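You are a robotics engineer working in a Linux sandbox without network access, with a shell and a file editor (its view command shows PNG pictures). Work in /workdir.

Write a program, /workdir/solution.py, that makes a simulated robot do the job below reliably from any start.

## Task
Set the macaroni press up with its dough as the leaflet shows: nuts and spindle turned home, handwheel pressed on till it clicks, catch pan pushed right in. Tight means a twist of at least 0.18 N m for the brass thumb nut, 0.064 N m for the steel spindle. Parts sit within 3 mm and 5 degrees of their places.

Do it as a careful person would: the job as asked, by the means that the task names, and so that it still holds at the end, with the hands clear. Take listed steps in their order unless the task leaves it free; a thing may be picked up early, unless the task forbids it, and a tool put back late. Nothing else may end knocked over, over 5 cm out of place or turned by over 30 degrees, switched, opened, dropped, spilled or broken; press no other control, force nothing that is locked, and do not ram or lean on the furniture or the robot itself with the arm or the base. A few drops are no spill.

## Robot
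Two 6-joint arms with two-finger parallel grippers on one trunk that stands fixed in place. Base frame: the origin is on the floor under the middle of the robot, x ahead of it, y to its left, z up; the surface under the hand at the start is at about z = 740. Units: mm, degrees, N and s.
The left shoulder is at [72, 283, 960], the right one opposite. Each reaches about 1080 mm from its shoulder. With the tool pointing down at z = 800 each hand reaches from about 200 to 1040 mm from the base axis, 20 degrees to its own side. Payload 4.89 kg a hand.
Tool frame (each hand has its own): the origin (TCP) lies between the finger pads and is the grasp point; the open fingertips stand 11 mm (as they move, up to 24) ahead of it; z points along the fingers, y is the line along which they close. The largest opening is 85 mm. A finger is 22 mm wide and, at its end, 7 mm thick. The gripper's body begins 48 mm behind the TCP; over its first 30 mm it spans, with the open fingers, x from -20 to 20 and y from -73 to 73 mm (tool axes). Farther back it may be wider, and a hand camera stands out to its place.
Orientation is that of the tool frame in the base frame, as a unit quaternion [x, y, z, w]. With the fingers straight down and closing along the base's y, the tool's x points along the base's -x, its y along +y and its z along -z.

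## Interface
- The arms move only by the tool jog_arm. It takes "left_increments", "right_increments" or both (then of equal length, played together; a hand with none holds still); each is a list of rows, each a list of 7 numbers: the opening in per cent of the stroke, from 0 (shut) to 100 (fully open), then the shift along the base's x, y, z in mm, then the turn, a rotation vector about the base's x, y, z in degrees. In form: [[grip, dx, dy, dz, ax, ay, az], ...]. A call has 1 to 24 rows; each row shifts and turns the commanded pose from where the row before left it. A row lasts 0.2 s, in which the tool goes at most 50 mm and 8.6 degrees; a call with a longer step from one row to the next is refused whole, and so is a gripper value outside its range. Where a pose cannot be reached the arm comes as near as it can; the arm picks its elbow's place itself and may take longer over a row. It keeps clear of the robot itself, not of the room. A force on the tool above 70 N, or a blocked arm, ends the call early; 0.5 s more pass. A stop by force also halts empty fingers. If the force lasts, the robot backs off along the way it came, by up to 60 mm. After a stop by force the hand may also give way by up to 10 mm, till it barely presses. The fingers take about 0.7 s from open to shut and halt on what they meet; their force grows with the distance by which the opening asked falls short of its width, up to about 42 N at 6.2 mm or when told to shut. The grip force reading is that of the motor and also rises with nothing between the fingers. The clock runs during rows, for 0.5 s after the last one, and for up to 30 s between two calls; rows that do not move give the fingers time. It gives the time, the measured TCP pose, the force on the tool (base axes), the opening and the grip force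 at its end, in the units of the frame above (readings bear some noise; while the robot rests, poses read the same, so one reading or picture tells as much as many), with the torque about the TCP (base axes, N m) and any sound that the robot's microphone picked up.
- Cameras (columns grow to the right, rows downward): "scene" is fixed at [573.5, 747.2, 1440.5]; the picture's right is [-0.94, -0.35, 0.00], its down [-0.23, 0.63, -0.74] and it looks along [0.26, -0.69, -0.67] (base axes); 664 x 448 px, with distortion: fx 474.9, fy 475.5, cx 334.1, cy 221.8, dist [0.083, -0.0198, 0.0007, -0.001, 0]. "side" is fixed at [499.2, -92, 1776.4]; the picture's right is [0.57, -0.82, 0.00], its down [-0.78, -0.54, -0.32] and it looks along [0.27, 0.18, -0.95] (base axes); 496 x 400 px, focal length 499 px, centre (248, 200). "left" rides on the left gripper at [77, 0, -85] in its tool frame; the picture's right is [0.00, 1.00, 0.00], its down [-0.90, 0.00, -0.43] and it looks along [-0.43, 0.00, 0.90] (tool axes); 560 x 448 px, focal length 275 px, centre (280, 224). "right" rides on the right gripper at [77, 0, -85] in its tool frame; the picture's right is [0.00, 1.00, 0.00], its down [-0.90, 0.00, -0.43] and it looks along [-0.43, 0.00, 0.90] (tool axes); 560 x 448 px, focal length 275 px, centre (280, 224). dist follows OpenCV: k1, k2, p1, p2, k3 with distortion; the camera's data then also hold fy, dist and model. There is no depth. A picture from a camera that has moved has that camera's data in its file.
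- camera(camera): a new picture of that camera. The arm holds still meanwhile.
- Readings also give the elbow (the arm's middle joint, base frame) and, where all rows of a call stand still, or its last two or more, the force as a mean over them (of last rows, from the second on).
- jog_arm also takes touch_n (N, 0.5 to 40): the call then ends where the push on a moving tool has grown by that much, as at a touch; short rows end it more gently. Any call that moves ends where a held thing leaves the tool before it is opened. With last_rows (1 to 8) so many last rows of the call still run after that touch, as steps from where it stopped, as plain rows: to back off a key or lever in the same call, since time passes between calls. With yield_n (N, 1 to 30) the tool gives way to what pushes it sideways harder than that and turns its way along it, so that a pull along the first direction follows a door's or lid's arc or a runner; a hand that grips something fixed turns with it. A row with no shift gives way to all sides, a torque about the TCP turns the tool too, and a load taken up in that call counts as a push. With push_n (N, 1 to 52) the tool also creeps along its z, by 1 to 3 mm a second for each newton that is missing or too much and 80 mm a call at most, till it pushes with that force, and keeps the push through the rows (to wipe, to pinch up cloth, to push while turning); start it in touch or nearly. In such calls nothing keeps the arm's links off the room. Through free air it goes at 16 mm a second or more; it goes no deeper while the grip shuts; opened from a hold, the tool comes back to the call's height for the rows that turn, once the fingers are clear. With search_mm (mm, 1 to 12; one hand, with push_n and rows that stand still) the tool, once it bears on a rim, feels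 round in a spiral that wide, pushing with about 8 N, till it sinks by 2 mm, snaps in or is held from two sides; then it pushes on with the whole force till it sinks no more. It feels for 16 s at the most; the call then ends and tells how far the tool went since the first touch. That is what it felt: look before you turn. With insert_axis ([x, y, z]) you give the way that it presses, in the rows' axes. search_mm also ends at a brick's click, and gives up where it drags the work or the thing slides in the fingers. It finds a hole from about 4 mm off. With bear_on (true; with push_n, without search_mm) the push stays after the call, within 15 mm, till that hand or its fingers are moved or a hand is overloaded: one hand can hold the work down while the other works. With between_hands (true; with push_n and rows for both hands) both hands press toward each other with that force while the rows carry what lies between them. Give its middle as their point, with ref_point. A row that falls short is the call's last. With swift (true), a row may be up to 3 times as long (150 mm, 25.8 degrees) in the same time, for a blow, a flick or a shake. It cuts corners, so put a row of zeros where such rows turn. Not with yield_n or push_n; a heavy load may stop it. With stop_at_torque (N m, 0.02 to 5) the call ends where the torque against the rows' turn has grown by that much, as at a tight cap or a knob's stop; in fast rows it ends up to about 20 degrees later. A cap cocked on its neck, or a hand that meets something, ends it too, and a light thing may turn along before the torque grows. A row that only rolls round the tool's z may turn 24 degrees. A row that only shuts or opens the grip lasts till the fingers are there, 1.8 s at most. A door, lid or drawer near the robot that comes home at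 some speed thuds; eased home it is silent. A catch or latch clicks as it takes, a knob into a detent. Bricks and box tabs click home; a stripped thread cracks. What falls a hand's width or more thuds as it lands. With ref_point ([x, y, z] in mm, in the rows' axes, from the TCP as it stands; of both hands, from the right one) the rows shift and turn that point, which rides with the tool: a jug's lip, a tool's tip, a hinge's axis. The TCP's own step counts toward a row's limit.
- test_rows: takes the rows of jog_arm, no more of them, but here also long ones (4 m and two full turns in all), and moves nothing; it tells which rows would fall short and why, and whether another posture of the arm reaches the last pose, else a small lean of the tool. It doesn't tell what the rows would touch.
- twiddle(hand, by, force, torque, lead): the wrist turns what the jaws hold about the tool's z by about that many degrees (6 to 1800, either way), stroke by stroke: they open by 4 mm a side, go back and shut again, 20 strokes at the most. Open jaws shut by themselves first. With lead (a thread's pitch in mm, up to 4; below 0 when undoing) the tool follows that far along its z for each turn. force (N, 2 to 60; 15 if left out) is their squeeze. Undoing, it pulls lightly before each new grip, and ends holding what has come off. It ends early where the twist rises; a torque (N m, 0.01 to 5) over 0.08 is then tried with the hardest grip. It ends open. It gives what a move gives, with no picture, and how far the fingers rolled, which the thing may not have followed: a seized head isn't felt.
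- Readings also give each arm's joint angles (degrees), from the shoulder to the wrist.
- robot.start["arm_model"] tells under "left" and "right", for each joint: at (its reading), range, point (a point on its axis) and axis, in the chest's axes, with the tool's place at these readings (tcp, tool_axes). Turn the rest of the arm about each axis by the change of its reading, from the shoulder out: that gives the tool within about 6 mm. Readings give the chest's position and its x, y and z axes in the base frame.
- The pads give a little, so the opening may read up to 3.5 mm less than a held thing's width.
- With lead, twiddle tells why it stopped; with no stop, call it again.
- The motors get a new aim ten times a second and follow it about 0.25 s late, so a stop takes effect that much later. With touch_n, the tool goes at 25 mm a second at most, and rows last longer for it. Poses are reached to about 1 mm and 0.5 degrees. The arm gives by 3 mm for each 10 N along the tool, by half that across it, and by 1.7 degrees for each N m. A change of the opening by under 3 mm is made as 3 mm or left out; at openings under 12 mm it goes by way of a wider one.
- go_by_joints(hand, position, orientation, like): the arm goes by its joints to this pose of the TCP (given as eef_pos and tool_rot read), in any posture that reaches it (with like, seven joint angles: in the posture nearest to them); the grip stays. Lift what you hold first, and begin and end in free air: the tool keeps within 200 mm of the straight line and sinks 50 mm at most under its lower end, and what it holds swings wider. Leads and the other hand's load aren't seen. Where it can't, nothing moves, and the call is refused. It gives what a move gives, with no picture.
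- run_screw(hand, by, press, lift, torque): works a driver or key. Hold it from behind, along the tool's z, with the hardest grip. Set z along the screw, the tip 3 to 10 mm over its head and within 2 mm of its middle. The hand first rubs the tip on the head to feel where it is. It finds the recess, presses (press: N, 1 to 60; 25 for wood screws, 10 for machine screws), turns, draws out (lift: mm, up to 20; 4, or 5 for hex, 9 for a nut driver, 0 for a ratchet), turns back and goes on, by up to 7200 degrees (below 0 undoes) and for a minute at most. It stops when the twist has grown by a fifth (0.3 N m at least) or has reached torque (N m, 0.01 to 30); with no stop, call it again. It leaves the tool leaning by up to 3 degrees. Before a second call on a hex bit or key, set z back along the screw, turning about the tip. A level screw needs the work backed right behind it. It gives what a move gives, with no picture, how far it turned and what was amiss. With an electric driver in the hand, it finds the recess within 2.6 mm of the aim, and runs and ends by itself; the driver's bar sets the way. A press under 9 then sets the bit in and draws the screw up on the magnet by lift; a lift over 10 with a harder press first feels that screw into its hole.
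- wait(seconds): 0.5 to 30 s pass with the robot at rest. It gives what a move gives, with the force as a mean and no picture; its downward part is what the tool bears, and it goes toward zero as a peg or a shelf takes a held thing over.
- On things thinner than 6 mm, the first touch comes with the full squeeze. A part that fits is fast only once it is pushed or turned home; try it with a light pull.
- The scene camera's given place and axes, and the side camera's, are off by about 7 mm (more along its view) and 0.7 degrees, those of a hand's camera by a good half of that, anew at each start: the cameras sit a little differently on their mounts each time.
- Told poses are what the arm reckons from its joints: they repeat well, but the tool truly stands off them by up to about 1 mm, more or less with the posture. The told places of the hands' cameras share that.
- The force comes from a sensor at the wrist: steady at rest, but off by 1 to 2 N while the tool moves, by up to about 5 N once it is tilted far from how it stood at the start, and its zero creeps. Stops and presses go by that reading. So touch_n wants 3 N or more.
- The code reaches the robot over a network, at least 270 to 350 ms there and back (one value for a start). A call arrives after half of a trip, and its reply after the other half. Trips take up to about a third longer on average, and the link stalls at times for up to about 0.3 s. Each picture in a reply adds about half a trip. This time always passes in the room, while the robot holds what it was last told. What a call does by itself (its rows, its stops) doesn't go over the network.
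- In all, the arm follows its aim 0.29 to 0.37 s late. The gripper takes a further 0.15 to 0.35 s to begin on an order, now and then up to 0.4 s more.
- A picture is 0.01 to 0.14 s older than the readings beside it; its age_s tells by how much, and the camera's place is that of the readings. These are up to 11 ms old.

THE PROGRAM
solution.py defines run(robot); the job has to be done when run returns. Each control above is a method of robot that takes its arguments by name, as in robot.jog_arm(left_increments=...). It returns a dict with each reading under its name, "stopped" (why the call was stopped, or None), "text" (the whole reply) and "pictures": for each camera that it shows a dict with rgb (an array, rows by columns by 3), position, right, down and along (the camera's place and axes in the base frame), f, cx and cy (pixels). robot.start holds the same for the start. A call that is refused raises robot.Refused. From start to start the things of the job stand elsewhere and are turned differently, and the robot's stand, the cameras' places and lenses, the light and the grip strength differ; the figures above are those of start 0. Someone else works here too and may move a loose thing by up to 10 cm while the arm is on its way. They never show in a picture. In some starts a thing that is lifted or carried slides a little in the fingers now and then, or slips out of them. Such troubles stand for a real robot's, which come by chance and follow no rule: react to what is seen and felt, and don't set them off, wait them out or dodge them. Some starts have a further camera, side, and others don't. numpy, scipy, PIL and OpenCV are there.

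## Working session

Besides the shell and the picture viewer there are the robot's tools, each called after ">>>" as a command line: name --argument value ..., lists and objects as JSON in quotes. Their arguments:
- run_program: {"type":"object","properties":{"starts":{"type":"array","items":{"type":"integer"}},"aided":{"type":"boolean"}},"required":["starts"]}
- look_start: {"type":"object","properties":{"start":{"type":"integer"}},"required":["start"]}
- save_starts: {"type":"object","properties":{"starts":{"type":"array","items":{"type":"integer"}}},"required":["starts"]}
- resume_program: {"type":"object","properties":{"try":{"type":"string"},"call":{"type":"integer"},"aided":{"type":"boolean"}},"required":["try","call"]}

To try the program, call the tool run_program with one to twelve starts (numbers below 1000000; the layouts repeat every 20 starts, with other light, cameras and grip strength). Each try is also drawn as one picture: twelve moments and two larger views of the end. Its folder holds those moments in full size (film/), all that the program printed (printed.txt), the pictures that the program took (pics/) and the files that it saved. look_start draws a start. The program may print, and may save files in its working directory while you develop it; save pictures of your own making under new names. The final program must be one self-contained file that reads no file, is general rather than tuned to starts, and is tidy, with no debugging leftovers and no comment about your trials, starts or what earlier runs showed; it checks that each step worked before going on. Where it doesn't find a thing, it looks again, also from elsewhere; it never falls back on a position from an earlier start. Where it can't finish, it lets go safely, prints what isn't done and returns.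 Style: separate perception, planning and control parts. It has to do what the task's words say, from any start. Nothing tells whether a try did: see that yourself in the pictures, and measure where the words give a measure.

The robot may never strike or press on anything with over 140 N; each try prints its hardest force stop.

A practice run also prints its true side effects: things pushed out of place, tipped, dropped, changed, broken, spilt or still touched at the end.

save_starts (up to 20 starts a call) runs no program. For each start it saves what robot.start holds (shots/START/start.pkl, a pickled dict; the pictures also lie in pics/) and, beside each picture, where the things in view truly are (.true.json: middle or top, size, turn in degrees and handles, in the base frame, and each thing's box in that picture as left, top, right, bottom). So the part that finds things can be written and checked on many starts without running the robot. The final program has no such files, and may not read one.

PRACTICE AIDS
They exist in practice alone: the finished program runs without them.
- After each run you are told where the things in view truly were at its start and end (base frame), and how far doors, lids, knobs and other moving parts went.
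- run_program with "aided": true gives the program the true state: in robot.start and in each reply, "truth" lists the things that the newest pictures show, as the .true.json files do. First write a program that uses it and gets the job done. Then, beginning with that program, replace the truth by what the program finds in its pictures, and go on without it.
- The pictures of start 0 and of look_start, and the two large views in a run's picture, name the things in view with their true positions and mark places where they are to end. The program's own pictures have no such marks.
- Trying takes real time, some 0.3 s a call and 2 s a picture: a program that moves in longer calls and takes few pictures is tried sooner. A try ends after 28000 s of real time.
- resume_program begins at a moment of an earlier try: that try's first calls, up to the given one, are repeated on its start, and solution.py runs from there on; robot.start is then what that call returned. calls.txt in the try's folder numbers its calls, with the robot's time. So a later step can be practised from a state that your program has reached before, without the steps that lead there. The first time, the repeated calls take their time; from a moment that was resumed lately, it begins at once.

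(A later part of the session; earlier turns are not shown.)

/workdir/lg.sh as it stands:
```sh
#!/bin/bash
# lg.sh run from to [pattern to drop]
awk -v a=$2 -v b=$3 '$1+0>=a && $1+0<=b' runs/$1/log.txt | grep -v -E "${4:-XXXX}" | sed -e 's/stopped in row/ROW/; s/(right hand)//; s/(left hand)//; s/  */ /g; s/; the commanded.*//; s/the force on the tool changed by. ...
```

View /workdir/v/a.png

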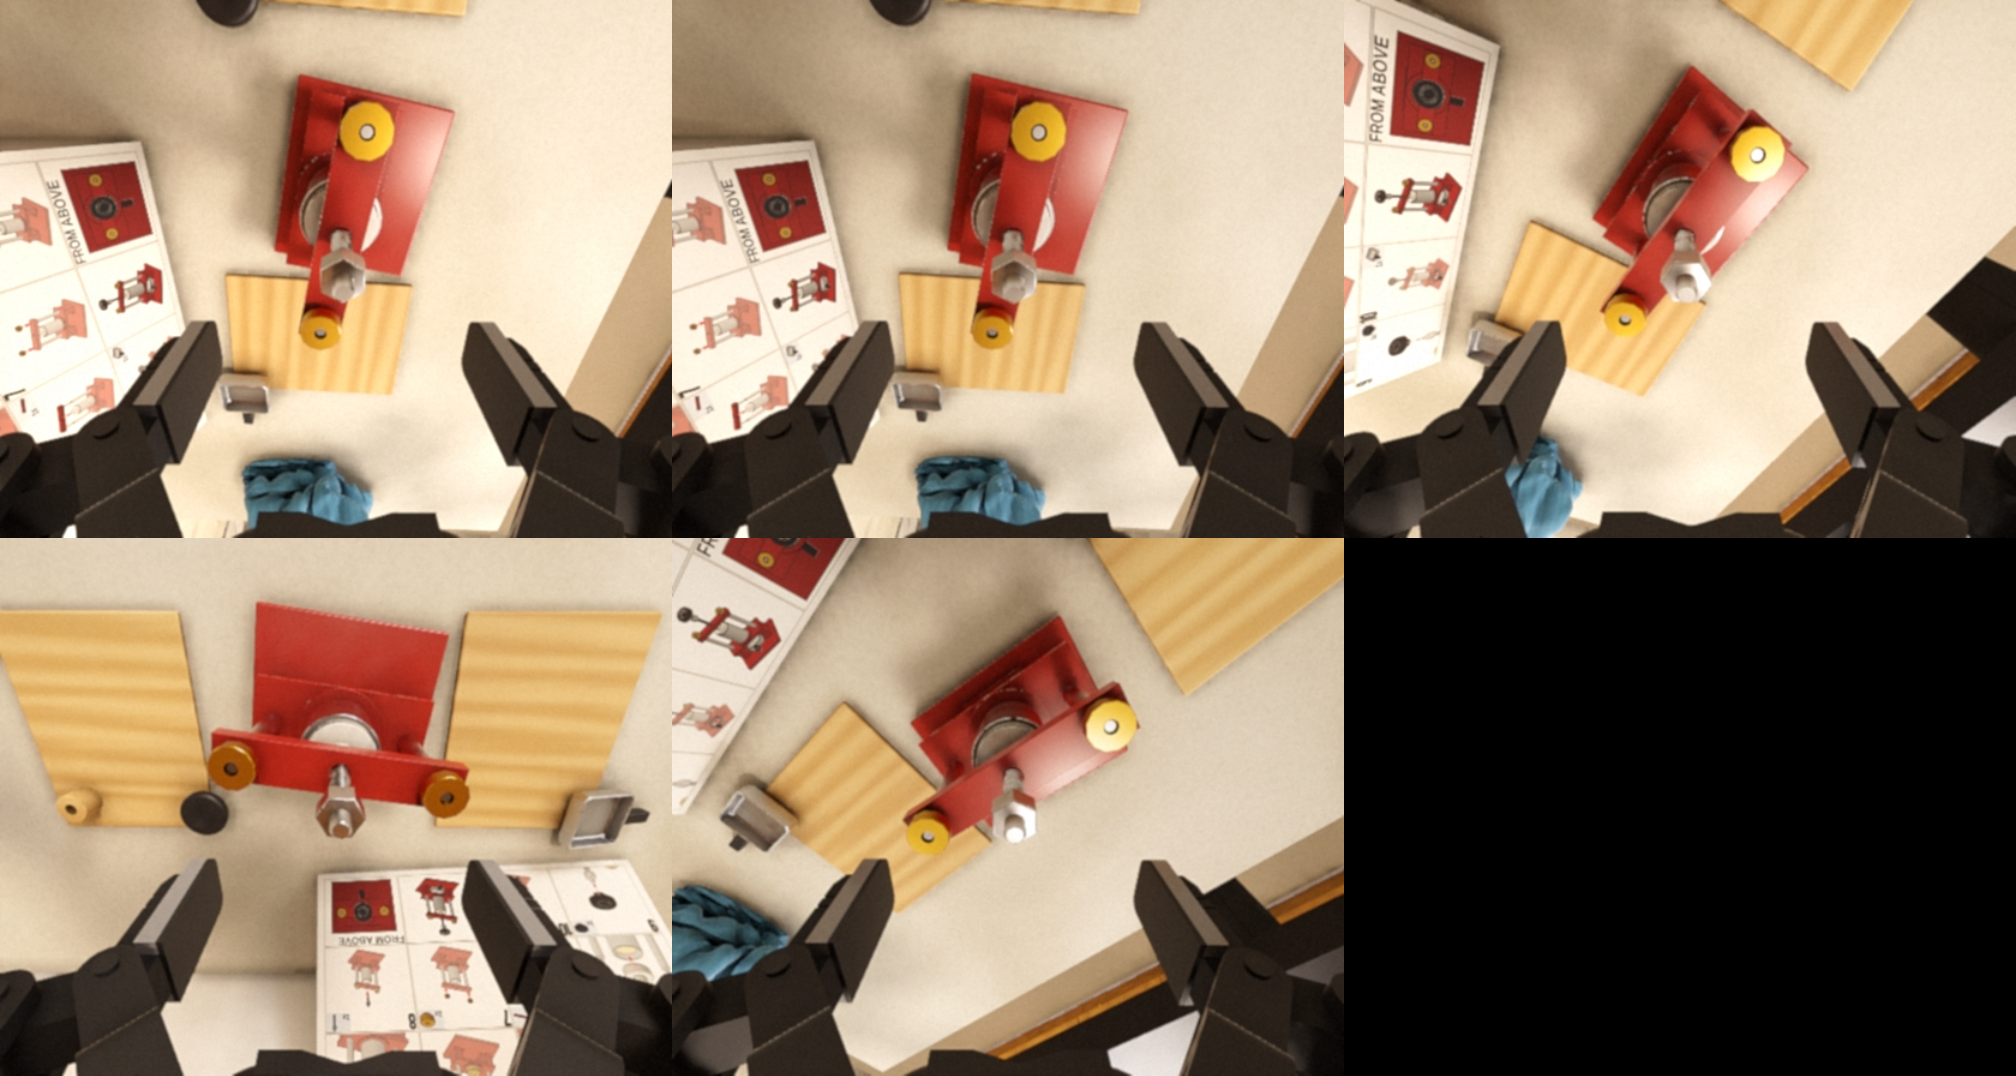

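```bash
cd /workdir && W=230 ./lg.sh 026_start103 60 330 'search' | cut -c1-200 | head -150
```

```text
 61.1 jog l n19 p[ 648.3 321.1 1044.9] roll4 w85.2/85 ff0.1 F[ 0. -0.5 0. ] Mz0.01 
 61.1 look #10 l [ 0.2 -0.4 0.2]
 64.1 jog l n7 p[ 809. 291.1 1044.7] roll0 w85.2/85 ff0.0 F[0.1 0.3 0. ] Mz0.01 
 64.1 look #11 l [-0.2 -0.1 0. ]
 67.2 jog l n8 p[ 729.3 162. 1045.5] roll-10 w85.2/85 ff0.0 F[ 0.4 0.4 -0.2] Mz0.0 
 67.2 look #12 l [-0.1 -0.1 0.5]
 67.2 == left side: done
 67.2 == pan found: done
 67.2 grasp 13.66 grip (0, -55, 13) lean 10 spare 20 [804.1 302.6 788.7] y-17 t168.2
 67.2 grasp 0.60 grip (0, -55, 13) lean 5 spare 20 [801.5 302.4 782.9] y-16 t170.7
 67.2 pan turn 7
 81.0 jog l n16 p[568. 199.2 892.5] roll-50 w85.2/85 ff0.0 F[-0.1 0. 0.4] Mz0.01 
 81.0 look #13 l [-0.4 0.1 0.2]
 85.3 jog l n13 p[568.6 200.4 892.6] roll30 w85.2/85 ff0.1 F[ 0.2 -0.1 0.5] Mz0.01 
 85.3 look #14 l [-0.6 -0.1 -0. ]
 85.3 examine die 0.56 ev44 [569.4 200.2 747.2] y-135 t16.2 [567.4 199.3 754.8] [(567, 200, 756, 88, 20)]
 85.3 examine die 0.52 ev37 [569.2 200. 747. ] y-121 t14.6 [567.4 199.1 754.7] [(567, 200, 756, 88, 20)]
 85.3 grasp 0.07 grip (0, 0, 8) lean 0 spare 20 [562.7 197.2 772.5] y148 t163.8
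 91.7 jog l n12 p[549.7 191.8 820.3] roll18 w73.2/73 ff0.1 F[-1.1 -0.1 0.3] Mz0.01 
 91.7 look #15 l [ 0.1 -0.5 0.3]
 95.9 jog l n13 {'touch_n': 5.0} p[562.7 196.4 772.1] roll18 w73.2/73 ff0.1 F[-1. 0.2 0.5] Mz0.0 
 97.3 jog l n2 p[562.6 196.4 772. ] roll18 w73.2/73 ff0.1 F[-1. -0.1 0.5] Mz0.0 
 99.8 jog l n1 p[562.5 196.5 772.1] roll18 w51.6/0 ff43.4 F[-0.9 0. 0.1] Mz0.0 
 102.1 jog l n6 p[562.5 196.8 797. ] roll18 w51.6/0 ff43.0 F[-1.3 -0.5 -2.6] Mz0.0 
 102.1 plan_seating 0.75 [ 0. 0. 66.] y-135 t0.0
 107.0 jog l n19 p[698.5 -8.9 973.1] roll-25 w51.6/0 ff43.6 F[-0.3 0.8 -1.6] Mz0.0 
 107.0 look #16 l [-0.1 -0. 0.4]
 107.0 held die 0.72 [ 0.41 0.04 -2.68 -0.02 -2.21 -0. ] at [697.7 -8.9 958.2] t2 [(697, -8, 956, 120, 8)]
 107.0 stand [698.7 -8.5 740.2] y31 t0.0 0.80
 111.0 jog l n12 p[700.2 -8.7 843.5] roll-24 w51.6/0 ff43.3 F[-0.3 0. -2.2] Mz0.01 
 111.0 look #17 l [-0.3 -0.2 0. ]
 111.0 held die 0.75 [0. 0. 0. 0. 0. 0.] at [698.6 -8.7 828.3] t0 [(698, -8, 827, 120, 6)]
 111.0 stand [698.7 -8.8 740. ] y31 t0.0 0.79
 113.1 jog l n3 p[699.8 -8.6 841. ] roll-24 w51.6/0 ff43.3 F[ 0.3 -0.1 -2.2] Mz0.01 
 115.6 jog l n7 {'touch_n': 5.0} p[699.7 -8.6 833.3] roll-24 w51.6/0 ff42.8 F[ 0. 0. -2.4] Mz0.01 ROW 7 : TOUCH
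 133.2 lowered die [-1.6 0.6 2.6] [(696, -8, 815, 121, 2)]
 133.2 plan_seating 1.21 [ 0. 0. 66.] y-135 t0.0
 136.9 jog l n13 p[699.3 -4.1 966.5] roll-24 w51.6/0 ff43.0 F[ 0.3 -0.6 -3.1] Mz-0.02 
 136.9 look #18 l [-0.1 -0.2 0. ]
 136.9 held die 0.65 [0. 0. 0. 0. 0. 0.] at [697.9 -4.1 951.3] t1 [(698, -3, 949, 120, 2)]
 136.9 stand [697. -8.3 740.2] y31 t0.0 0.80
 140.9 jog l n12 p[698.9 -8.6 843.7] roll-24 w51.6/0 ff42.8 F[-0.1 0.4 -2.2] Mz0.02 
 140.9 look #19 l [-0.1 -0.2 0.4]
 140.9 held die 0.72 [0. 0. 0. 0. 0. 0.] at [697.6 -8.7 828.8] t0 [(697, -8, 827, 120, 2)]
 140.9 stand [697.1 -8.5 740.3] y31 t0.0 0.78
 143.1 jog l n3 p[698.4 -7.9 841.5] roll-24 w51.6/0 ff42.7 F[ 0.1 0.2 -2.6] Mz0.02 
 145.7 jog l n7 {'touch_n': 5.0} p[698.3 -9. 832.2] roll-24 w51.6/0 ff42.5 F[ 0. 0.1 -1.8] Mz0.02 ROW 7 : TOUCH
 163.4 lowered die [-0.1 0.9 2.2] [(696, -7, 815, 123, 1)]
 163.4 plan_seating 1.21 [ 0. 0. 66.] y-135 t0.0
 167.2 jog l n13 p[699. -11.4 967.6] roll-24 w51.6/0 ff42.2 F[ 0.2 -0.2 -2.9] Mz-0.01 
 167.2 look #20 l [ 0. -0.3 0.2]
 167.2 held die 0.73 [0. 0. 0. 0. 0. 0.] at [697.7 -11.7 952.6] t0 [(697, -11, 951, 120, 2)]
 167.2 stand [696.8 -6.9 740.2] y31 t0.0 0.82
 171.1 jog l n12 p[698.4 -7.2 842.7] roll-24 w51.6/0 ff43.1 F[ 0.2 0.1 -2.2] Mz0.01 
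 171.1 look #21 l [-0.2 0. 0.2]
 171.1 held die 0.78 [0. 0. 0. 0. 0. 0.] at [697. -7.2 827.7] t0 [(697, -6, 826, 120, 2)]
 171.1 stand [696.7 -7.1 740.2] y31 t0.0 0.78
 173.3 jog l n3 p[697.6 -6.5 842.3] roll-25 w51.6/0 ff42.6 F[-0.2 0.1 -2.3] Mz0.02 
 175.8 jog l n7 {'touch_n': 5.0} p[697.7 -7.5 831.7] roll-24 w51.6/0 ff43.2 F[ 0.4 0.3 -1.4] Mz0.01 ROW 7 : TOUCH
 193.5 lowered die [-1.8 1.5 2.3] [(695, -5, 815, 122, 2)]
 193.5 == die: it does not go in
 195.0 jog l n2 p[696.2 -5.6 831.8] roll-26 w51.6/0 ff42.8 F[-2.3 1.2 7.1] Mz0.04 
 198.3 jog l n11 {'touch_n': 12} p[696.5 -5.2 866.6] roll-26 w51.6/0 ff42.4 F[ 0.1 0.2 -3.3] Mz0.0 
 199.9 jog l n2 p[696.5 -5.2 866.4] roll-26 w51.6/0 ff42.9 F[ 0.1 0.4 -3.2] Mz0.0 
 199.9 plan_put_down 0.37 [525. 137. 740.] y-120 t0.0
 205.3 jog l n21 p[526.4 136.5 793.2] roll-2 w51.6/0 ff42.2 F[-0.2 0.2 -1.7] Mz0.01 
 205.3 look #22 l [-0.1 -0.3 0.2]
 205.3 held die 0.68 [0. 0. 0. 0. 0. 0.] at [525. 136.6 778.2] t0 [(525, 137, 777, 104, 2)]
 207.8 jog l n4 p[525.9 136.7 787.1] roll-2 w51.6/0 ff42.8 F[-0.7 0.1 -2.1] Mz0.01 
 211.4 jog l n14 {'touch_n': 3} p[525.7 137. 765.5] roll-2 w51.6/0 ff42.7 F[ 0.1 0.2 -2.3] Mz0.02 ROW 14 : TOUCH
 213.2 jog l n1 p[525.7 137.1 765.6] roll-2 w73.5/73 ff0.1 F[0.1 0.1 0.5] Mz0.02 
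 215.7 jog l n7 p[527.2 135.8 810.3] roll-2 w73.5/73 ff0.2 F[-0.1 0.2 -0.1] Mz-0.01 
 219.7 jog l n15 p[697. -6.9 897.2] roll-8 w85.2/85 ff0.0 F[-0.2 -0.3 0.3] Mz0.02 
 219.7 look #23 l [-0.3 -0.1 0. ]
 219.7 stand [696. -5.9 740.2] y31 t0.0 0.73
 219.7 on press die None
 219.7 seat check die None [(524, 138, 748, 104, 0)]
 224.5 jog l n16 p[524.4 137.2 892.6] roll-57 w85.2/85 ff0.0 F[-0.3 0.1 0.4] Mz0.01 
 224.5 look #24 l [ 0.2 -0.1 0.3]
 229.1 jog l n14 p[525.2 137.1 892.1] roll23 w85.2/85 ff0.2 F[0. 0.1 0.1] Mz0.02 
 229.1 look #25 l [-0.1 -0.2 0. ]
 229.1 examine die 0.80 ev119 [525.1 137.4 740.1] y-0 t0.0 [525.1 137.4 748.1] [(524, 138, 748, 104, 0)]
 229.1 examine die 0.81 ev121 [525.1 137.4 740.1] y-139 t0.0 [525.1 137.4 748.1] [(524, 138, 748, 104, 0)]
 229.1 grasp 0.02 grip (0, 0, 8) lean 0 spare 20 [525.1 137.4 766.4] y161 t180.0
 233.7 jog l n11 p[525.4 137.1 816.4] roll2 w73.2/73 ff0.1 F[-0.4 0.2 0.8] Mz0.01 
 233.7 look #26 l [ 0. -0.1 0.2]
 237.9 jog l n13 {'touch_n': 5.0} p[525.4 137.2 767.3] roll2 w73.2/73 ff0.0 F[-0.4 -0.2 0.2] Mz0.0 
 239.3 jog l n2 p[525.4 137.2 767.5] roll2 w73.2/73 ff0.2 F[-0.4 -0.1 0.1] Mz0.01 
 241.8 jog l n1 p[525.4 137.2 767.5] roll2 w51.3/0 ff43.1 F[-1. -0.5 0.6] Mz0.0 
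 244.0 jog l n6 p[525.2 137.1 792.5] roll2 w51.3/0 ff43.1 F[-0.3 0.2 -3.1] Mz-0.01 
 244.0 plan_seating 0.67 [ 0. 0. 66.] y-150 t0.0
 249.0 jog l n19 p[696.7 -5.5 973.9] roll-25 w51.3/0 ff42.9 F[ 0.1 0. -2.8] Mz0.01 
 249.0 look #27 l [-0.3 -0.2 0.4]
 249.0 held die 0.74 [0. 0. 0. 0. 0. 0.] at [696. -5.7 954.9] t0 [(695, -5, 955, 124, 0)]
 249.0 stand [695.7 -5.9 740.2] y31 t0.0 0.78
 253.0 jog l n12 p[696.2 -6.1 848.5] roll-25 w51.3/0 ff42.8 F[-0.3 -0.2 -2.1] Mz0.02 
 253.0 look #28 l [ 0.1 -0.3 0. ]
 253.0 held die 0.84 [0. 0. 0. 0. 0. 0.] at [695.9 -6.4 829.1] t0 [(695, -6, 829, 124, 0)]
 253.0 stand [696.1 -6.2 740. ] y31 t0.0 0.81
 255.4 jog l n4 p[696.1 -6.1 844.9] roll-25 w51.3/0 ff42.7 F[-0.3 0.3 -2.3] Mz0.01 
 257.8 jog l n7 {'touch_n': 5.0} p[696.5 -6.2 833.9] roll-25 w51.3/0 ff43.2 F[-0.3 0.3 0.2] Mz0.03 
 259.3 jog l n2 p[696.4 -6.2 833.9] roll-25 w51.3/0 ff43.4 F[ 0.5 -0.1 1. ] Mz0.04 
 259.3 lowered die [0. 0.1 0.5] [(695, -6, 814, 124, 0)]
 260.9 jog l n1 p[696.5 -6.3 832.5] roll-25 w67.2/67 ff0.0 F[-0.1 0.7 0. ] Mz0.01 
 263.2 jog l n6 p[696.3 -6.2 857.5] roll-25 w67.2/67 ff0.0 F[-0.5 -0.1 -0.8] Mz0.0 
 265.2 jog l n5 p[695.5 -6.7 897.3] roll-25 w85.2/85 ff0.0 F[ 0. -0.1 -0.6] Mz0.0 
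 265.2 look #29 l [ 0.2 -0.3 0.1]
 265.2 stand [696. -6.2 740.1] y31 t0.0 0.70
 265.2 on press die 0.82 [694.9 -6.6 808. ] y31 t0.9
 265.2 seat check die 1.8975035538510383 [(695, -6, 814, 124, 0)]
 265.2 == die: done
 269.8 jog l n15 p[776. 164.7 902. ] roll-50 w85.2/85 ff0.0 F[0.5 0.2 0. ] Mz0.01 
 269.8 look #30 l [-0.1 0.1 0.3]
 274.2 jog l n14 p[775.7 164.7 903. ] roll30 w85.2/85 ff0.0 F[-0.1 0. 0.2] Mz0.0 
 274.2 look #31 l [-0.1 -0.2 0.3]
 274.2 examine barrel 0.67 ev184 [776. 164.5 748.8] y-0 t0.0 [776. 164.5 786.3] [(775, 165, 786, -90, 0)]
 274.2 grasp 0.00 grip (0, 0, 60) lean 0 spare 20 [776. 164.5 817.6] y165 t180.0
 278.4 jog l n10 p[775.8 164.6 867.6] roll6 w80.4/80 ff0.1 F[0.2 0.3 0.2] Mz0.01 
 278.4 look #32 l [-0.1 -0.3 0.3]
 282.6 jog l n13 {'touch_n': 5.0} p[775.7 164.2 818.7] roll6 w80.4/80 ff0.0 F[0.3 0.1 0.2] Mz0.02 
 284.0 jog l n2 p[775.6 164.2 818.2] roll6 w80.4/80 ff0.0 F[0.2 0. 0.5] Mz0.02 
 286.3 jog l n1 p[776.3 165.1 818.3] roll5 w59.7/0 ff43.3 F[0.6 0.7 0.2] Mz0.01 
 288.6 jog l n6 p[776.8 164.6 842.8] roll5 w59.7/0 ff43.5 F[ 0.1 0.2 -3.5] Mz0.01 
 288.6 plan_seating 0.05 [ 0. 0. 70.] y0 t0.0
 294.1 jog l n21 p[ 694.7 -6.4 1016. ] roll-40 w59.7/0 ff43.9 F[ 0.1 0. -2.7] Mz0.02 
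 294.1 look #33 l [ 0.1 -0.4 0.1]
 294.1 held barrel 0.82 [0. 0. 0. 0. 0. 0.] at [695. -6.5 985.1] t0 [(694, -6, 984, -59, 0)]
 294.1 stand [696. -6.2 740. ] y31 t0.0 0.80
 297.9 jog l n11 p[695.5 -7. 900.4] roll-40 w59.7/0 ff44.0 F[ 0.3 0. -2.4] Mz0.02 
 297.9 look #34 l [ 0.3 -0.3 0.1]
 297.9 held barrel 0.81 [0. 0. 0. 0. 0. 0.] at [696. -7.2 869.5] t0 [(695, -7, 869, -59, 0)]
 297.9 stand [696.1 -6.4 740. ] y31 t0.1 0.80
 300.0 jog l n3 p[695.6 -6.1 898.6] roll-40 w59.7/0 ff44.1 F[ 0. 0.2 -2.4] Mz0.01 
 303.3 jog l n11 {'touch_n': 5.0} p[695.7 -6.2 879.4] roll-40 w59.7/0 ff44.0 F[0.7 0. 1.3] Mz0.0 
 304.7 jog l n2 p[695.6 -6.2 879.4] roll-39 w59.7/0 ff43.3 F[ 0.8 -0.5 1.9] Mz0.0 
 304.7 lowered barrel [-0.2 0.3 0.9] [(695, -6, 848, -60, 0)]
 306.7 jog l n1 p[695.5 -6.2 879.4] roll-39 w74.1/74 ff0.1 F[-0.4 0.3 0.7] Mz0.0 
 309.0 jog l n6 p[695.4 -6.1 903.1] roll-40 w74.1/74 ff0.0 F[-0.2 0.1 -0.7] Mz-0.01 
 311.0 jog l n5 p[695.9 -6.7 929.8] roll-40 w84.9/85 ff0.1 F[ 0.6 0.2 -0.3] Mz0.0 
 311.0 look #35 l [ 0.1 -0. -0.1]
 311.0 stand [696. -6.1 739.9] y31 t0.1 0.66
 311.0 on press barrel 0.75 [694.9 -5.9 811.3] y31 t0.4
 311.0 seat check barrel 1.3623634186512845 [(695, -6, 847, -60, 0)]
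 311.0 == barrel: done
 315.5 jog l n14 p[611.4 300.8 892.5] roll-38 w84.9/85 ff0.1 F[ 0.3 -0.4 0.4] Mz0.01 
 315.5 look #36 l [-0. 0.2 0.3]
 319.6 jog l n13 p[611.3 299.6 892.6] roll41 w84.9/85 ff0.1 F[-0.2 0.3 0.1] Mz0.0 
 319.6 look #37 l [-0.2 -0.2 0. ]
 319.6 examine dough 0.69 ev101 [610.6 299.6 749.2] y0 t0.0 [610.6 299.6 776.7] [(610, 300, 776, -74, 0)]
 319.6 grasp 0.00 grip (0, 0, 41) lean 0 spare 20 [610.6 299.6 803.7] y-180 t180.0
```

```bash
cd /workdir && grep -n "==" runs/026_start103/log.txt | cut -c1-120 | tail -22; t=$(grep "nut: done" runs/026_start103/log.txt | tail -1 | awk '{print $1}'); W=200 ./lg.sh 026_start103 $t 1010 'search' | head -70
```

```text
24:  33.4 == right side: done
45:  67.2 == left side: done
46:  67.2 == pan found: done
104: 193.5 == die: it does not go in
156: 265.2 == die: done
191: 311.0 == barrel: done
228: 360.0 == dough: done
264: 402.6 == plunger: done
300: 455.7 == bridge: done
380: 617.9 == nut: done
468: 786.4 == nut: done
486: 823.7 == pan laid ready: stopped in row 14 (left hand): the held thing left the tool; the commanded pose is now the
496: 839.0 == pan laid ready: the stand is not where it was
515: 873.5 == pan laid ready: the stand is not where it was
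525: 889.3 == pan laid ready: the stand is not where it was
544: 923.4 == pan laid ready: the stand is not where it was
554: 939.0 == pan laid ready: the stand is not where it was
573: 973.5 == pan laid ready: the stand is not where it was
583: 988.9 == pan laid ready: the stand is not where it was
597:1010.2 == press: pan laid ready: given up
598:1010.2 == Not in place: spindle, handwheel, pan
 786.4 jog r n4 p[638.9 -37.4 983.4] roll-7 w85.2/85 ff0.0 F[ 0. -0.8 -0.4] Mz-0.03 
 786.4 look #65 r [0. 0.2 0. ]
 786.4 stand [692.1 -4. 740.1] y31 t0.1 0.76
 786.4 on press nut 0.84 [636. -36.9 924.9] y31 t3.4
 786.4 seat check nut 2.950442229701139 [(638, -36, 930, 96, 0), (749, 29, 930, 20, 0)]
 786.4 == nut: done
 791.3 jog r n16 p[ 430.4 -421. 1039.5] roll-21 w85.2/85 ff0.0 F[ 0.5 -0.7 -0.6] Mz-0.01 
 796.1 jog l n19 p[765.9 308.9 892.8] roll42 w85.2/85 ff0.1 F[-0.5 0. 0.1] Mz0.0 
 796.1 look #66 l [-0.4 -0.3 0.2]
 800.5 jog l n14 p[766.3 308.4 892.7] roll-38 w85.2/85 ff0.0 F[-0.1 0.6 -0.1] Mz-0.01 
 800.5 look #67 l [-0. 0.1 0.1]
 800.5 examine pan 0.76 ev233 [746.7 312.2 748.9] y75 t9.5 [746.7 313.9 758.7] [(763, 309, 758, 75, 10)]
 800.5 examine pan 0.71 ev37 [748.7 320.7 770.4] y-110 t168.0 [748.8 318.6 760.6] [(763, 309, 758, 75, 10)]
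 800.5 grasp 0.56 grip (0, -55, 13) lean 5 spare 20 [801.5 302.7 782.1] y-16 t170.4
 809.9 jog l n23 p[806. 310.2 831.1] roll-160 w36.3/36 ff0.0 F[0.5 0.3 0. ] Mz0.0 
 809.9 look #68 l [-0.7 -0. 0.1]
 814.2 jog l n13 {'touch_n': 5.0} p[801.7 302.3 781.8] roll-160 w36.3/36 ff0.1 F[0.8 0.3 0.8] Mz-0.01 
 815.6 jog l n2 p[801.8 302.3 781.8] roll-160 w36.3/36 ff0.2 F[1. 0.1 0.4] Mz-0.03 
 817.5 jog l n1 p[801.8 302.3 781.8] roll-160 w15.9/0 ff44.0 F[0.9 0.2 0.7] Mz-0.02 
 819.8 jog l n6 p[801.6 302.4 806.2] roll-160 w15.9/0 ff43.5 F[ 0.2 0.5 -0.6] Mz0.0 
 823.7 jog l n32 p[775.5 169.6 996.6] roll-154 w0.0/0 ff35.7 F[ 0.9 0.7 -0.3] Mz-0.01 ROW 14 : the held thing left the tool
 823.7 == pan laid ready: ROW 14 : the held thing left the tool
 825.1 jog l n2 p[775.1 169.7 996.6] roll-154 w0.0/0 ff35.1 F[ 0.5 0.8 -0.2] Mz0.01 
 826.8 jog l n1 p[775.1 169.7 996.6] roll-154 w12.0/12 ff0.1 F[ 0.7 0.7 -0.4] Mz0.0 
 829.5 jog l n8 {'touch_n': 12} p[ 778. 171.8 1025.7] roll-154 w12.0/12 ff0.0 F[ 0.4 -0.2 -0.3] Mz0.0 
 831.0 jog l n2 p[ 777.9 171.7 1025.7] roll-154 w12.0/12 ff0.1 F[ 0.3 -0.2 0. ] Mz0.0 
 834.7 jog l n13 p[ 722.4 -55.2 1000.4] roll-117 w85.2/85 ff0.0 F[-0.2 0.1 0.5] Mz0.01 
 834.7 look #69 l [-0.1 -0.1 0.3]
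 839.0 jog l n13 p[404.9 172.8 999.7] roll-168 w85.2/85 ff0.0 F[0. 0.2 0. ] Mz0.0 
 839.0 look #70 l [-0.4 -0.2 0.2]
 839.0 == pan laid ready: the stand is not where it was
 840.9 jog l n2 p[405. 172.7 999.7] roll-168 w85.2/85 ff0.0 F[0. 0.3 0. ] Mz0.0 
 842.1 jog l n1 p[405. 172.7 999.7] roll-168 w85.2/85 ff0.1 F[-0.1 0.2 0. ] Mz0.0 
 844.7 jog l n8 {'touch_n': 12} p[ 404.6 172.5 1029.5] roll-168 w85.2/85 ff0.2 F[ 0.2 0.2 -0.4] Mz-0.01 
 846.2 jog l n2 p[ 404.5 172.5 1029.4] roll-168 w85.2/85 ff0.1 F[ 0.4 0.4 -0.3] Mz-0.01 
 854.0 jog l n29 p[ 642.4 325.8 1045.4] roll4 w85.2/85 ff0.0 F[-0.3 -0.5 0.2] Mz0.0 
 854.0 look #71 l [-0.1 -0.4 0.2]
 857.2 jog l n8 p[ 802.1 296.2 1044.7] roll1 w85.2/85 ff0.1 F[ 0.1 -0.1 -0.1] Mz0.0 
 857.2 look #72 l [-0.1 -0.1 0.2]
 860.4 jog l n8 p[ 722.2 165.4 1045.5] roll-10 w85.2/85 ff0.0 F[0. 0.3 0. ] Mz0.01 
 860.4 look #73 l [-0. 0.1 -0. ]
 869.4 jog l n22 p[722.5 -54.7 999.5] roll-117 w85.2/85 ff0.0 F[-0.6 1. 0.1] Mz0.0 
 869.4 look #74 l [-0.4 -0.1 0.5]
 873.5 jog l n13 p[ 403.5 172.9 1000.2] roll-168 w85.2/85 ff0.1 F[ 0.3 0.4 -0.4] Mz-0.01 
 873.5 look #75 l [-0.3 0. 0.2]
 873.5 == pan laid ready: the stand is not where it was
 875.6 jog l n2 p[ 403.6 172.8 1000.2] roll-168 w85.2/85 ff0.1 F[ 0.2 0.2 -0.4] Mz-0.01 
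 876.8 jog l n1 p[ 403.6 172.8 1000.2] roll-168 w85.2/85 ff0.0 F[ 0.2 0.4 -0.2] Mz-0.01 
 879.5 jog l n8 {'touch_n': 12} p[ 403.5 173.1 1030.1] roll-168 w85.2/85 ff0.0 F[ 0.1 -0.4 -0.5] Mz-0.01 
 881.0 jog l n2 p[ 403.4 173.1 1030. ] roll-168 w85.2/85 ff0.1 F[ 0.1 -0.1 -0.4] Mz-0.01 
 885.1 jog l n15 p[ 722.7 -56. 1000.2] roll-117 w85.2/85 ff0.1 F[0. 0.4 0.6] Mz0.02 
 885.1 look #76 l [-0.2 0.2 0.2]
 889.3 jog l n13 p[404. 172.8 999.6] roll-167 w85.2/85 ff0.1 F[ 0.4 -0.2 0.3] Mz0.01 
 889.3 look #77 l [-0.4 0. 0.1]
 889.3 == pan laid ready: the stand is not where it was
 891.2 jog l n2 p[404.1 172.7 999.6] roll-167 w85.2/85 ff0.1 F[ 0.4 -0.2 0.4] Mz0.0 
 892.5 jog l n1 p[404.1 172.7 999.6] roll-167 w85.2/85 ff0.1 F[ 0.3 -0.2 0.4] Mz0.01 
 895.1 jog l n8 {'touch_n': 12} p[ 404.1 172.4 1029.3] roll-167 w85.2/85 ff0.1 F[-0.1 0.4 0.2] Mz-0.01 
 896.5 jog l n2 p[ 404. 172.5 1029.3] roll-167 w85.2/85 ff0.0 F[0. 0.5 0.1] Mz-0.01 
 904.4 jog l n29 p[ 642.1 326.8 1045.5] roll4 w85.2/85 ff0.1 F[-0.1 0.2 -0.2] Mz0.0 
 904.4 look #78 l [-0.2 -0.3 -0. ]
 907.5 jog l n8 p[ 802.1 295.4 1044.9] roll1 w85.2/85 ff0.2 F[-0.3 0.6 -0.4] Mz0.0 
 907.5 look #79 l [-0.1 -0.1 0.3]
 910.4 jog l n7 p[ 721.7 165.5 1044.9] roll-10 w85.2/85 ff0.0 F[ 0.3 0.2 -0.1] Mz0.0 
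 910.4 look #80 l [-0.3 -0.2 0. ]
 919.4 jog l n22 p[ 723.1 -54.7 1000.1] roll-117 w85.2/85 ff0.1 F[0.2 0.3 0.5] Mz0.01 
 919.4 look #81 l [-0.3 0. -0. ]
 923.4 jog l n12 p[404.6 173.5 999.5] roll-168 w85.2/85 ff0.1 F[ 0.1 -0.1 0. ] Mz0.0 
 923.4 look #82 l [-0. -0.4 0.4]
 923.4 == pan laid ready: the stand is not where it was
```

```bash
cd /workdir && W=200 ./lg.sh 026_start103 455 790 'search|look #' | grep -E "stand|lowered|held|push_n|==|examine" | head -40
```

```text
 455.7 stand [694.4 -5.8 740. ] y31 t0.1 0.60
 455.7 == bridge: done
 464.9 examine nut 0.85 ev111 [ 693.5 -342.3 749. ] y-0 t0.0 [ 693.5 -342.3 757. ] [(660, -186, 757, 25, 0), (694, -342, 757, -88, 0)]
 464.9 examine nut 0.61 ev80 [ 694.3 -342.5 771.2] y0 t174.7 [ 693.6 -342.3 763.2] [(660, -186, 757, 25, 0), (694, -342, 757, -88, 0)]
 487.7 held nut 0.76 [0. 0. 0. 0. 0. 0.] at [748. 28. 954.9] t0 [(660, -186, 757, 26, 0), (749, 28, 955, 33, 1)]
 487.7 stand [694.4 -5.3 739.9] y31 t0.1 0.86
 490.1 held nut 0.75 [0. 0. 0. 0. 0. 0.] at [748.8 28.1 952.7] t0 [(660, -186, 757, 26, 0), (750, 28, 953, 33, 0)]
 490.1 stand [694.2 -5.6 739.8] y31 t0.1 0.86
 495.1 lowered nut [-0.1 -0.2 0.7] [(660, -186, 757, 26, 0), (750, 27, 937, 31, 0)]
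 503.3 jog r n31 {'push_n': 5, 'stop_at_torque': 0.52} p[749.1 26.1 957. ] roll128 w26.1/0 ff44.2 F[ 2.5 -2.6 3.5] Mz0.01 
 617.9 stand [694.3 -4.4 739.8] y32 t0.1 0.77
 617.9 == nut: done
 626.7 examine nut 0.84 ev110 [ 659.6 -186.4 749. ] y-0 t0.0 [ 659.6 -186.4 757. ] [(660, -186, 757, 26, 0), (749, 29, 930, 21, 0)]
 626.7 examine nut 0.60 ev77 [ 660.5 -186.6 771.3] y-140 t173.8 [ 659.7 -186.5 763.4] [(660, -186, 757, 26, 0), (749, 29, 930, 21, 0)]
 648.6 held nut 0.83 [0. 0. 0. 0. 0. 0.] at [640.1 -37.8 954.7] t0 [(641, -38, 954, 107, 1), (749, 29, 930, 21, 0)]
 648.6 stand [694.1 -4.4 740.1] y32 t0.1 0.77
 650.9 held nut 0.82 [0. 0. 0. 0. 0. 0.] at [639.2 -37.1 953.4] t0 [(640, -37, 953, 107, 0), (749, 29, 930, 21, 0)]
 650.9 stand [694. -4.5 740.1] y32 t0.1 0.78
 655.8 lowered nut [ 0.2 -0.5 0.9] [(641, -38, 937, 109, 0), (749, 29, 930, 21, 0)]
 664.4 jog r n32 {'push_n': 5, 'stop_at_torque': 0.52} p[639.7 -39.8 957.4] roll133 w26.1/0 ff44.6 F[-1.7 -5. 4.4] Mz0.02 
 786.4 stand [692.1 -4. 740.1] y31 t0.1 0.76
 786.4 == nut: done
```

```bash
cd /workdir && t=$(grep "nut: done" runs/026_start101/log.txt | tail -1 | awk '{print $1}'); W=190 ./lg.sh 026_start101 $t 2000 'look #|jog . n[12] p|  stand' | grep -v -E "jog . n[0-9]+ p" | head -90
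```

```text
 685.9 on press nut 0.78 [658.7 -10. 922.2] y-7 t1.2
 685.9 seat check nut 1.0783768075434637 [(659, -11, 930, -83, 0), (651, -307, 764, -141, 134)]
 685.9 == nut: done
 694.5 search nut [75, 76] ['0.62 [ 654. -295.9 756.2] y-120 t49.4']
 694.5 examine nut 0.62 ev65 [ 653.9 -295.9 756.2] y-120 t49.2 [ 651.9 -301.6 761.4] [(659, -11, 930, -83, 0), (651, -307, 764, -141, 134)]
 694.5 search nut [75, 76] ['0.51 [ 648.8 -304.7 771. ] y-160 t160.3', '0.23 [ 678.6 -306.5 747.5] y180 t82.8', '0.15 [ 641.9 -282.3 751.1] y137 t90.9']
 694.5 examine nut 0.50 ev44 [ 649.1 -304.6 771.1] y-160 t162.6 [ 651.4 -303.8 763.5] [(659, -11, 930, -83, 0), (651, -307, 764, -141, 134)]
 694.5 grasp 0.66 grip (0, 0, 11) lean -30 spare 20 [ 650.2 -310.3 782. ] y-116 t160.3
 707.1 jog r n13 {'touch_n': 5.0} p[ 649.7 -313.7 792. ] roll-76 w48.4/48 ff0.1 F[ 2.9 -1. 0.3] Mz0.15 ROW 12 : TOUCH
 707.1 == nut: the fingers met something
 712.3 jog r n8 {'touch_n': 12} p[ 648. -323.8 820.5] roll-78 w60.3/60 ff0.1 F[ 2.4 -0.8 -0.3] Mz0.13 
 721.3 search nut [78, 79] ['0.63 [ 654.3 -295.6 755.5] y-120 t47.6']
 721.3 examine nut 0.62 ev64 [ 654.2 -295.6 755.5] y-120 t47.5 [ 652.3 -301.1 760.9] [(659, -11, 930, -83, 0), (651, -306, 764, -141, 135)]
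 721.3 search nut [78, 79] ['0.65 [ 648.7 -309.7 771.1] y-98 t138.8', '0.29 [ 672.8 -292. 748. ] y-140 t83.8']
 721.3 examine nut 0.65 ev91 [ 648.7 -309.7 771.1] y-98 t138.5 [ 650.8 -304.9 765.1] [(659, -11, 930, -83, 0), (651, -306, 764, -141, 135)]
 721.3 grasp 1.60 grip (0, 0, 11) lean 105 spare 20 [ 656.2 -294.9 776.9] y-115 t146.4
 730.3 == nut: it was moved
 736.9 jog r n8 {'touch_n': 12} p[ 678.5 -257. 843.5] roll-48 w64.4/64 ff0.0 F[-1.5 -0.3 3.1] Mz0.06 
 748.6 search nut [81, 82, 83] ['0.66 [ 631.6 -292.7 744.3] y0 t4.2', '0.18 [640. -26.1 930.1] y60 t48.2']
 748.6 search spindle [81, 82, 83] ['0.54 [ 665.1 -282.7 748.9] y47 t2.1', '0.37 [ 536.9 -557.2 740.5] y16 t1.4', '0.36 [670.1 -15. 806.9] y-0 t2.4']
 748.6 search handwheel [81, 82, 83] ['0.83 [ 653.2 -205.7 747.8] y0 t1.6', '0.32 [860.9 -14.3 759.1] y99 t34.9', '0.25 [956.1 -48.4 758.4] y0 t39.7']
 748.6 search pan [81, 82, 83] ['0.27 [ 531.7 -531.3 741. ] y-53 t8.1', '0.26 [884.2 14.3 750.3] y-74 t6.6', '0.23 [ 948.2 -128.9 747.7] y147 t9.1']
 762.0 search nut [84, 85] ['0.66 [ 631.2 -294.8 746.8] y-0 t6.1']
 762.0 examine nut 0.60 ev56 [ 632. -293.7 748.9] y-0 t0.0 [ 632. -293.7 756.9] [(659, -11, 930, -83, 0), (632, -295, 757, -128, 180)]
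 762.0 search nut [84, 85] ['0.61 [ 631.4 -293.1 765.2] y0 t175.5']
 762.0 examine nut 0.60 ev75 [ 631.8 -293.1 765. ] y0 t180.0 [ 631.8 -293.1 757. ] [(659, -11, 930, -83, 0), (632, -295, 757, -128, 180)]
 762.0 grasp 2.91 grip (0, 0, -1.5) lean -128 spare 20 [ 621. -299.4 776.3] y-150 t128.0
 779.7 jog r n13 {'touch_n': 5.0} p[ 621.4 -299.6 776.7] roll-32 w48.4/48 ff0.1 F[ 4.2 -1.2 -0.4] Mz0.46 
 785.3 plan_put_down 2.47 [ 585. -389.6 754.2] y-129 t85.0
 793.9 held nut 0.59 [0. 0. 0. 0. 0. 0.] at [ 578.2 -385.5 785. ] t85 [(659, -11, 930, -83, 0), (578, -387, 783, -109, 85)]
 799.8 jog r n14 {'touch_n': 3} p[ 595.4 -395.8 765.6] roll10 w26.0/0 ff37.7 F[ 1.9 -2.7 1.6] Mz-0.19 ROW 14 : TOUCH
 812.0 search nut [88, 89] ['0.46 [ 584. -389.5 745. ] y140 t47.8']
 812.0 examine nut 0.46 ev24 [ 584.3 -389.2 745. ] y140 t48.2 [ 579. -386.6 750.3] [(659, -11, 930, -83, 0), (576, -387, 753, -120, 90)]
 812.0 search nut [88, 89] ['0.37 [ 581.1 -387.8 755.8] y-20 t142.9']
 812.0 grasp 0.67 grip (0, 0, 11) lean -30 spare 20 [ 571.9 -381.9 771.1] y159 t161.4
 824.0 jog r n13 {'touch_n': 5.0} p[ 572. -382. 770.6] roll14 w48.4/48 ff0.1 F[0.8 1.4 2.4] Mz-0.04 
 829.1 plan_put_down 0.31 [ 570. -396.8 740. ] y150 t0.0
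 833.1 held nut 0.49 [0. 0. 0. 0. 0. 0.] at [ 569.8 -396.7 777.9] t0 [(659, -11, 930, -83, 0), (572, -398, 781, -42, 40)]
 839.1 jog r n14 {'touch_n': 3} p[ 579.6 -399.4 767.9] roll2 w26.0/0 ff37.9 F[ 1.3 -0.9 0.7] Mz-0.07 ROW 14 : TOUCH
 850.5 search nut [92, 93] ['0.59 [ 576.2 -397.7 745.5] y133 t41.4']
 850.5 examine nut 0.59 ev55 [ 576.4 -397.5 745.7] y132 t42.1 [ 571.1 -396.5 751.7] [(659, -11, 930, -83, 0), (571, -398, 751, -43, 42)]
 850.5 search nut [92, 93] ['0.38 [ 568.9 -395.3 765.3] y0 t174.2']
 850.5 grasp 0.39 grip (0, 0, 11) lean 0 spare 20 [ 558.1 -394.1 766.4] y171 t137.9
 862.0 jog r n13 {'touch_n': 5.0} p[ 559. -393.8 766.1] roll-3 w48.0/48 ff0.1 F[1.3 1.2 1.5] Mz-0.04 
 867.7 plan_seating 0.06 [-64. 0. 189.] y-60 t0.0
 876.5 held nut 0.80 [0. 0. 0. 0. 0. 0.] at [531. 5.3 955.1] t0 [(659, -11, 930, -83, 0), (532, 4, 954, 119, 1)]
 878.5 held nut 0.77 [0. 0. 0. 0. 0. 0.] at [531.6 5.9 952.1] t0 [(659, -11, 930, -83, 0), (532, 5, 951, 120, 1)]
 882.8 jog r n9 {'touch_n': 5.0} p[531.5 5.1 958.2] roll-114 w26.0/0 ff37.9 F[1. 0.8 1.6] Mz0.0 ROW 8 : TOUCH
 897.5 jog r n3 {'push_n': 10, 'search_mm': 4, 'insert_axis': [0, 0, -1]} p[531.2 5.2 957.9] roll-112 w26.0/0 ff37.8 F[0.5 0.1 2. ] Mz0.04 ROW 3 : it sank and bears again, or is held from tw
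 897.5 lowered nut [ 0. -0.4 2.2] [(659, -11, 930, -83, 0), (532, 4, 937, 119, 0)]
 897.5 plan_seating 0.06 [-64. 0. 189.] y-60 t0.0
 899.5 held nut 0.76 [0. 0. 0. 0. 0. 0.] at [531.3 5.6 953.9] t0 [(659, -11, 930, -83, 0), (532, 4, 953, 120, 1)]
 901.5 held nut 0.75 [0. 0. 0. 0. 0. 0.] at [531.3 5.4 952.4] t1 [(659, -11, 930, -83, 0), (532, 4, 951, 120, 1)]
 906.0 jog r n9 {'touch_n': 5.0} p[531. 5.2 957.9] roll-114 w26.0/0 ff37.8 F[1.9 0.8 1.4] Mz0.02 ROW 8 : TOUCH
 911.9 jog r n3 {'push_n': 10, 'search_mm': 4, 'insert_axis': [0, 0, -1]} p[531. 5.1 957.9] roll-114 w26.0/0 ff38.2 F[1.4 1.2 2.3] Mz0.02 ROW 3 : it sank and bears again, or is held from two
 911.9 lowered nut [ 0. -0.2 2.3] [(659, -11, 930, -83, 0), (532, 4, 937, 121, 0)]
 911.9 plan_seating 0.06 [-64. 0. 189.] y-60 t0.0
 913.9 held nut 0.77 [0. 0. 0. 0. 0. 0.] at [531.2 4.9 954. ] t0 [(659, -11, 930, -83, 0), (532, 4, 953, 121, 0)]
 915.9 held nut 0.75 [0. 0. 0. 0. 0. 0.] at [530.2 4.3 951.5] t1 [(659, -11, 930, -83, 0), (531, 3, 951, 121, 1)]
 920.3 jog r n9 {'touch_n': 5.0} p[530.6 5.1 958. ] roll-113 w26.0/0 ff37.8 F[1.6 0.1 1.2] Mz0.02 ROW 8 : TOUCH
 926.5 jog r n3 {'push_n': 10, 'search_mm': 4, 'insert_axis': [0, 0, -1]} p[530.6 5.1 957.9] roll-114 w26.0/0 ff37.6 F[1.5 1.2 1.8] Mz0.01 ROW 3 : it sank and bears again, or is held from tw
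 926.5 lowered nut [-0.2 0. 2.3] [(659, -11, 930, -83, 0), (531, 4, 937, 121, 0)]
 926.5 == nut: it does not go in
 929.2 jog r n11 {'touch_n': 12} p[530.6 5.1 957.9] roll-114 w26.0/0 ff38.0 F[ 0.5 -0.4 0.7] Mz0.0 ROW 3 : TOUCH
 929.2 plan_put_down 0.18 [ 555. -409.1 740. ] y150 t0.0
 938.5 held nut 0.79 [0. 0. 0. 0. 0. 0.] at [ 554.8 -409.8 778.6] t0 [(658, -11, 930, -83, 0), (555, -411, 777, -22, 1)]
 944.2 jog r n14 {'touch_n': 3} p[ 556.1 -408.9 768.8] roll-15 w25.6/0 ff38.0 F[1.4 0.3 1.4] Mz0.02 ROW 14 : TOUCH
 952.9 on press nut None
 952.9 seat check nut None [(658, -11, 930, -83, 0), (555, -410, 748, -22, 0)]
 962.4 search nut [103, 104] ['0.76 [ 553.3 -408.2 740.6] y0 t8.7']
 962.4 examine nut 0.71 ev81 [ 555.2 -408.5 740. ] y-0 t0.0 [ 555.2 -408.5 748. ] [(658, -11, 930, -83, 0), (555, -410, 748, -22, 0)]
 962.4 search nut [103, 104] ['0.53 [ 557. -408.8 762.7] y0 t169.1']
 962.4 examine nut 0.44 ev27 [ 555.8 -408.9 765. ] y0 t180.0 [ 555.8 -408.9 757. ] [(658, -11, 930, -83, 0), (555, -410, 748, -22, 0)]
 962.4 grasp 0.09 grip (0, 0, 11) lean 0 spare 20 [ 555.2 -408.5 767.8] y135 t180.0
 972.2 jog r n13 {'touch_n': 5.0} p[ 556.1 -408.7 769. ] roll30 w48.0/48 ff0.1 F[1.4 0.5 1.9] Mz0.0 
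 977.6 == nut: ROW 6 : the held thing left the tool
 982.9 jog r n8 {'touch_n': 12} p[ 555.8 -408.6 823.8] roll30 w12.0/12 ff0.1 F[ 1.3 -0.2 1.1] Mz0.0 
 994.0 search nut [106, 107, 108] ['0.44 [ 552.7 -392.5 743.3] y81 t32.2', '0.23 [639.7 -26.4 927.9] y40 t48.0']
 994.0 search spindle [106, 107, 108] ['0.54 [ 665.4 -282.8 749. ] y47 t2.3', '0.37 [ 536.6 -557.1 740.9] y16 t1.4', '0.32 [668.6 -13.9 806.7] y-2 t2.6']
 994.0 search handwheel [106, 107, 108] ['0.84 [ 653. -205.2 747.8] y-0 t0.7', '0.36 [953.8 -60.8 757.4] y-0 t39.8', '0.31 [963.4 -43. 748.9] y-0 t41.4']
 994.0 search pan [106, 107, 108] ['0.26 [ 532.3 -531.6 741.2] y-53 t8.3', '0.24 [ 947.4 -129.1 748.7] y149 t9.4', '0.23 [911. 23.8 751.5] y-54 t9.1']
1001.9 on press nut None
1001.9 seat check nut None [(658, -11, 930, -83, 0), (554, -391, 753, -2, 90)]
1011.1 search nut [110, 111] ['0.46 [ 557.4 -391.1 735.7] y91 t22.0']
1011.1 examine nut 0.41 ev13 [ 557.1 -388.1 737.9] y91 t15.6 [ 555.4 -386.8 745.6] [(658, -11, 930, -83, 0), (554, -391, 753, -2, 90)]
1011.1 search nut [110, 111] ['0.36 [ 550.8 -384.8 759.1] y140 t157.6']
1011.1 search nut [110, 111] ['0.46 [ 557.4 -391.1 735.7] y91 t22.0']
1011.1 examine nut 0.41 ev13 [ 557.1 -388.1 737.9] y91 t15.6 [ 555.4 -386.8 745.6] [(658, -11, 930, -83, 0), (554, -391, 753, -2, 90)]
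1011.1 search nut [110, 111] ['0.36 [ 550.8 -384.8 759.1] y140 t157.6']
1011.1 == nut: it is not where it was
```

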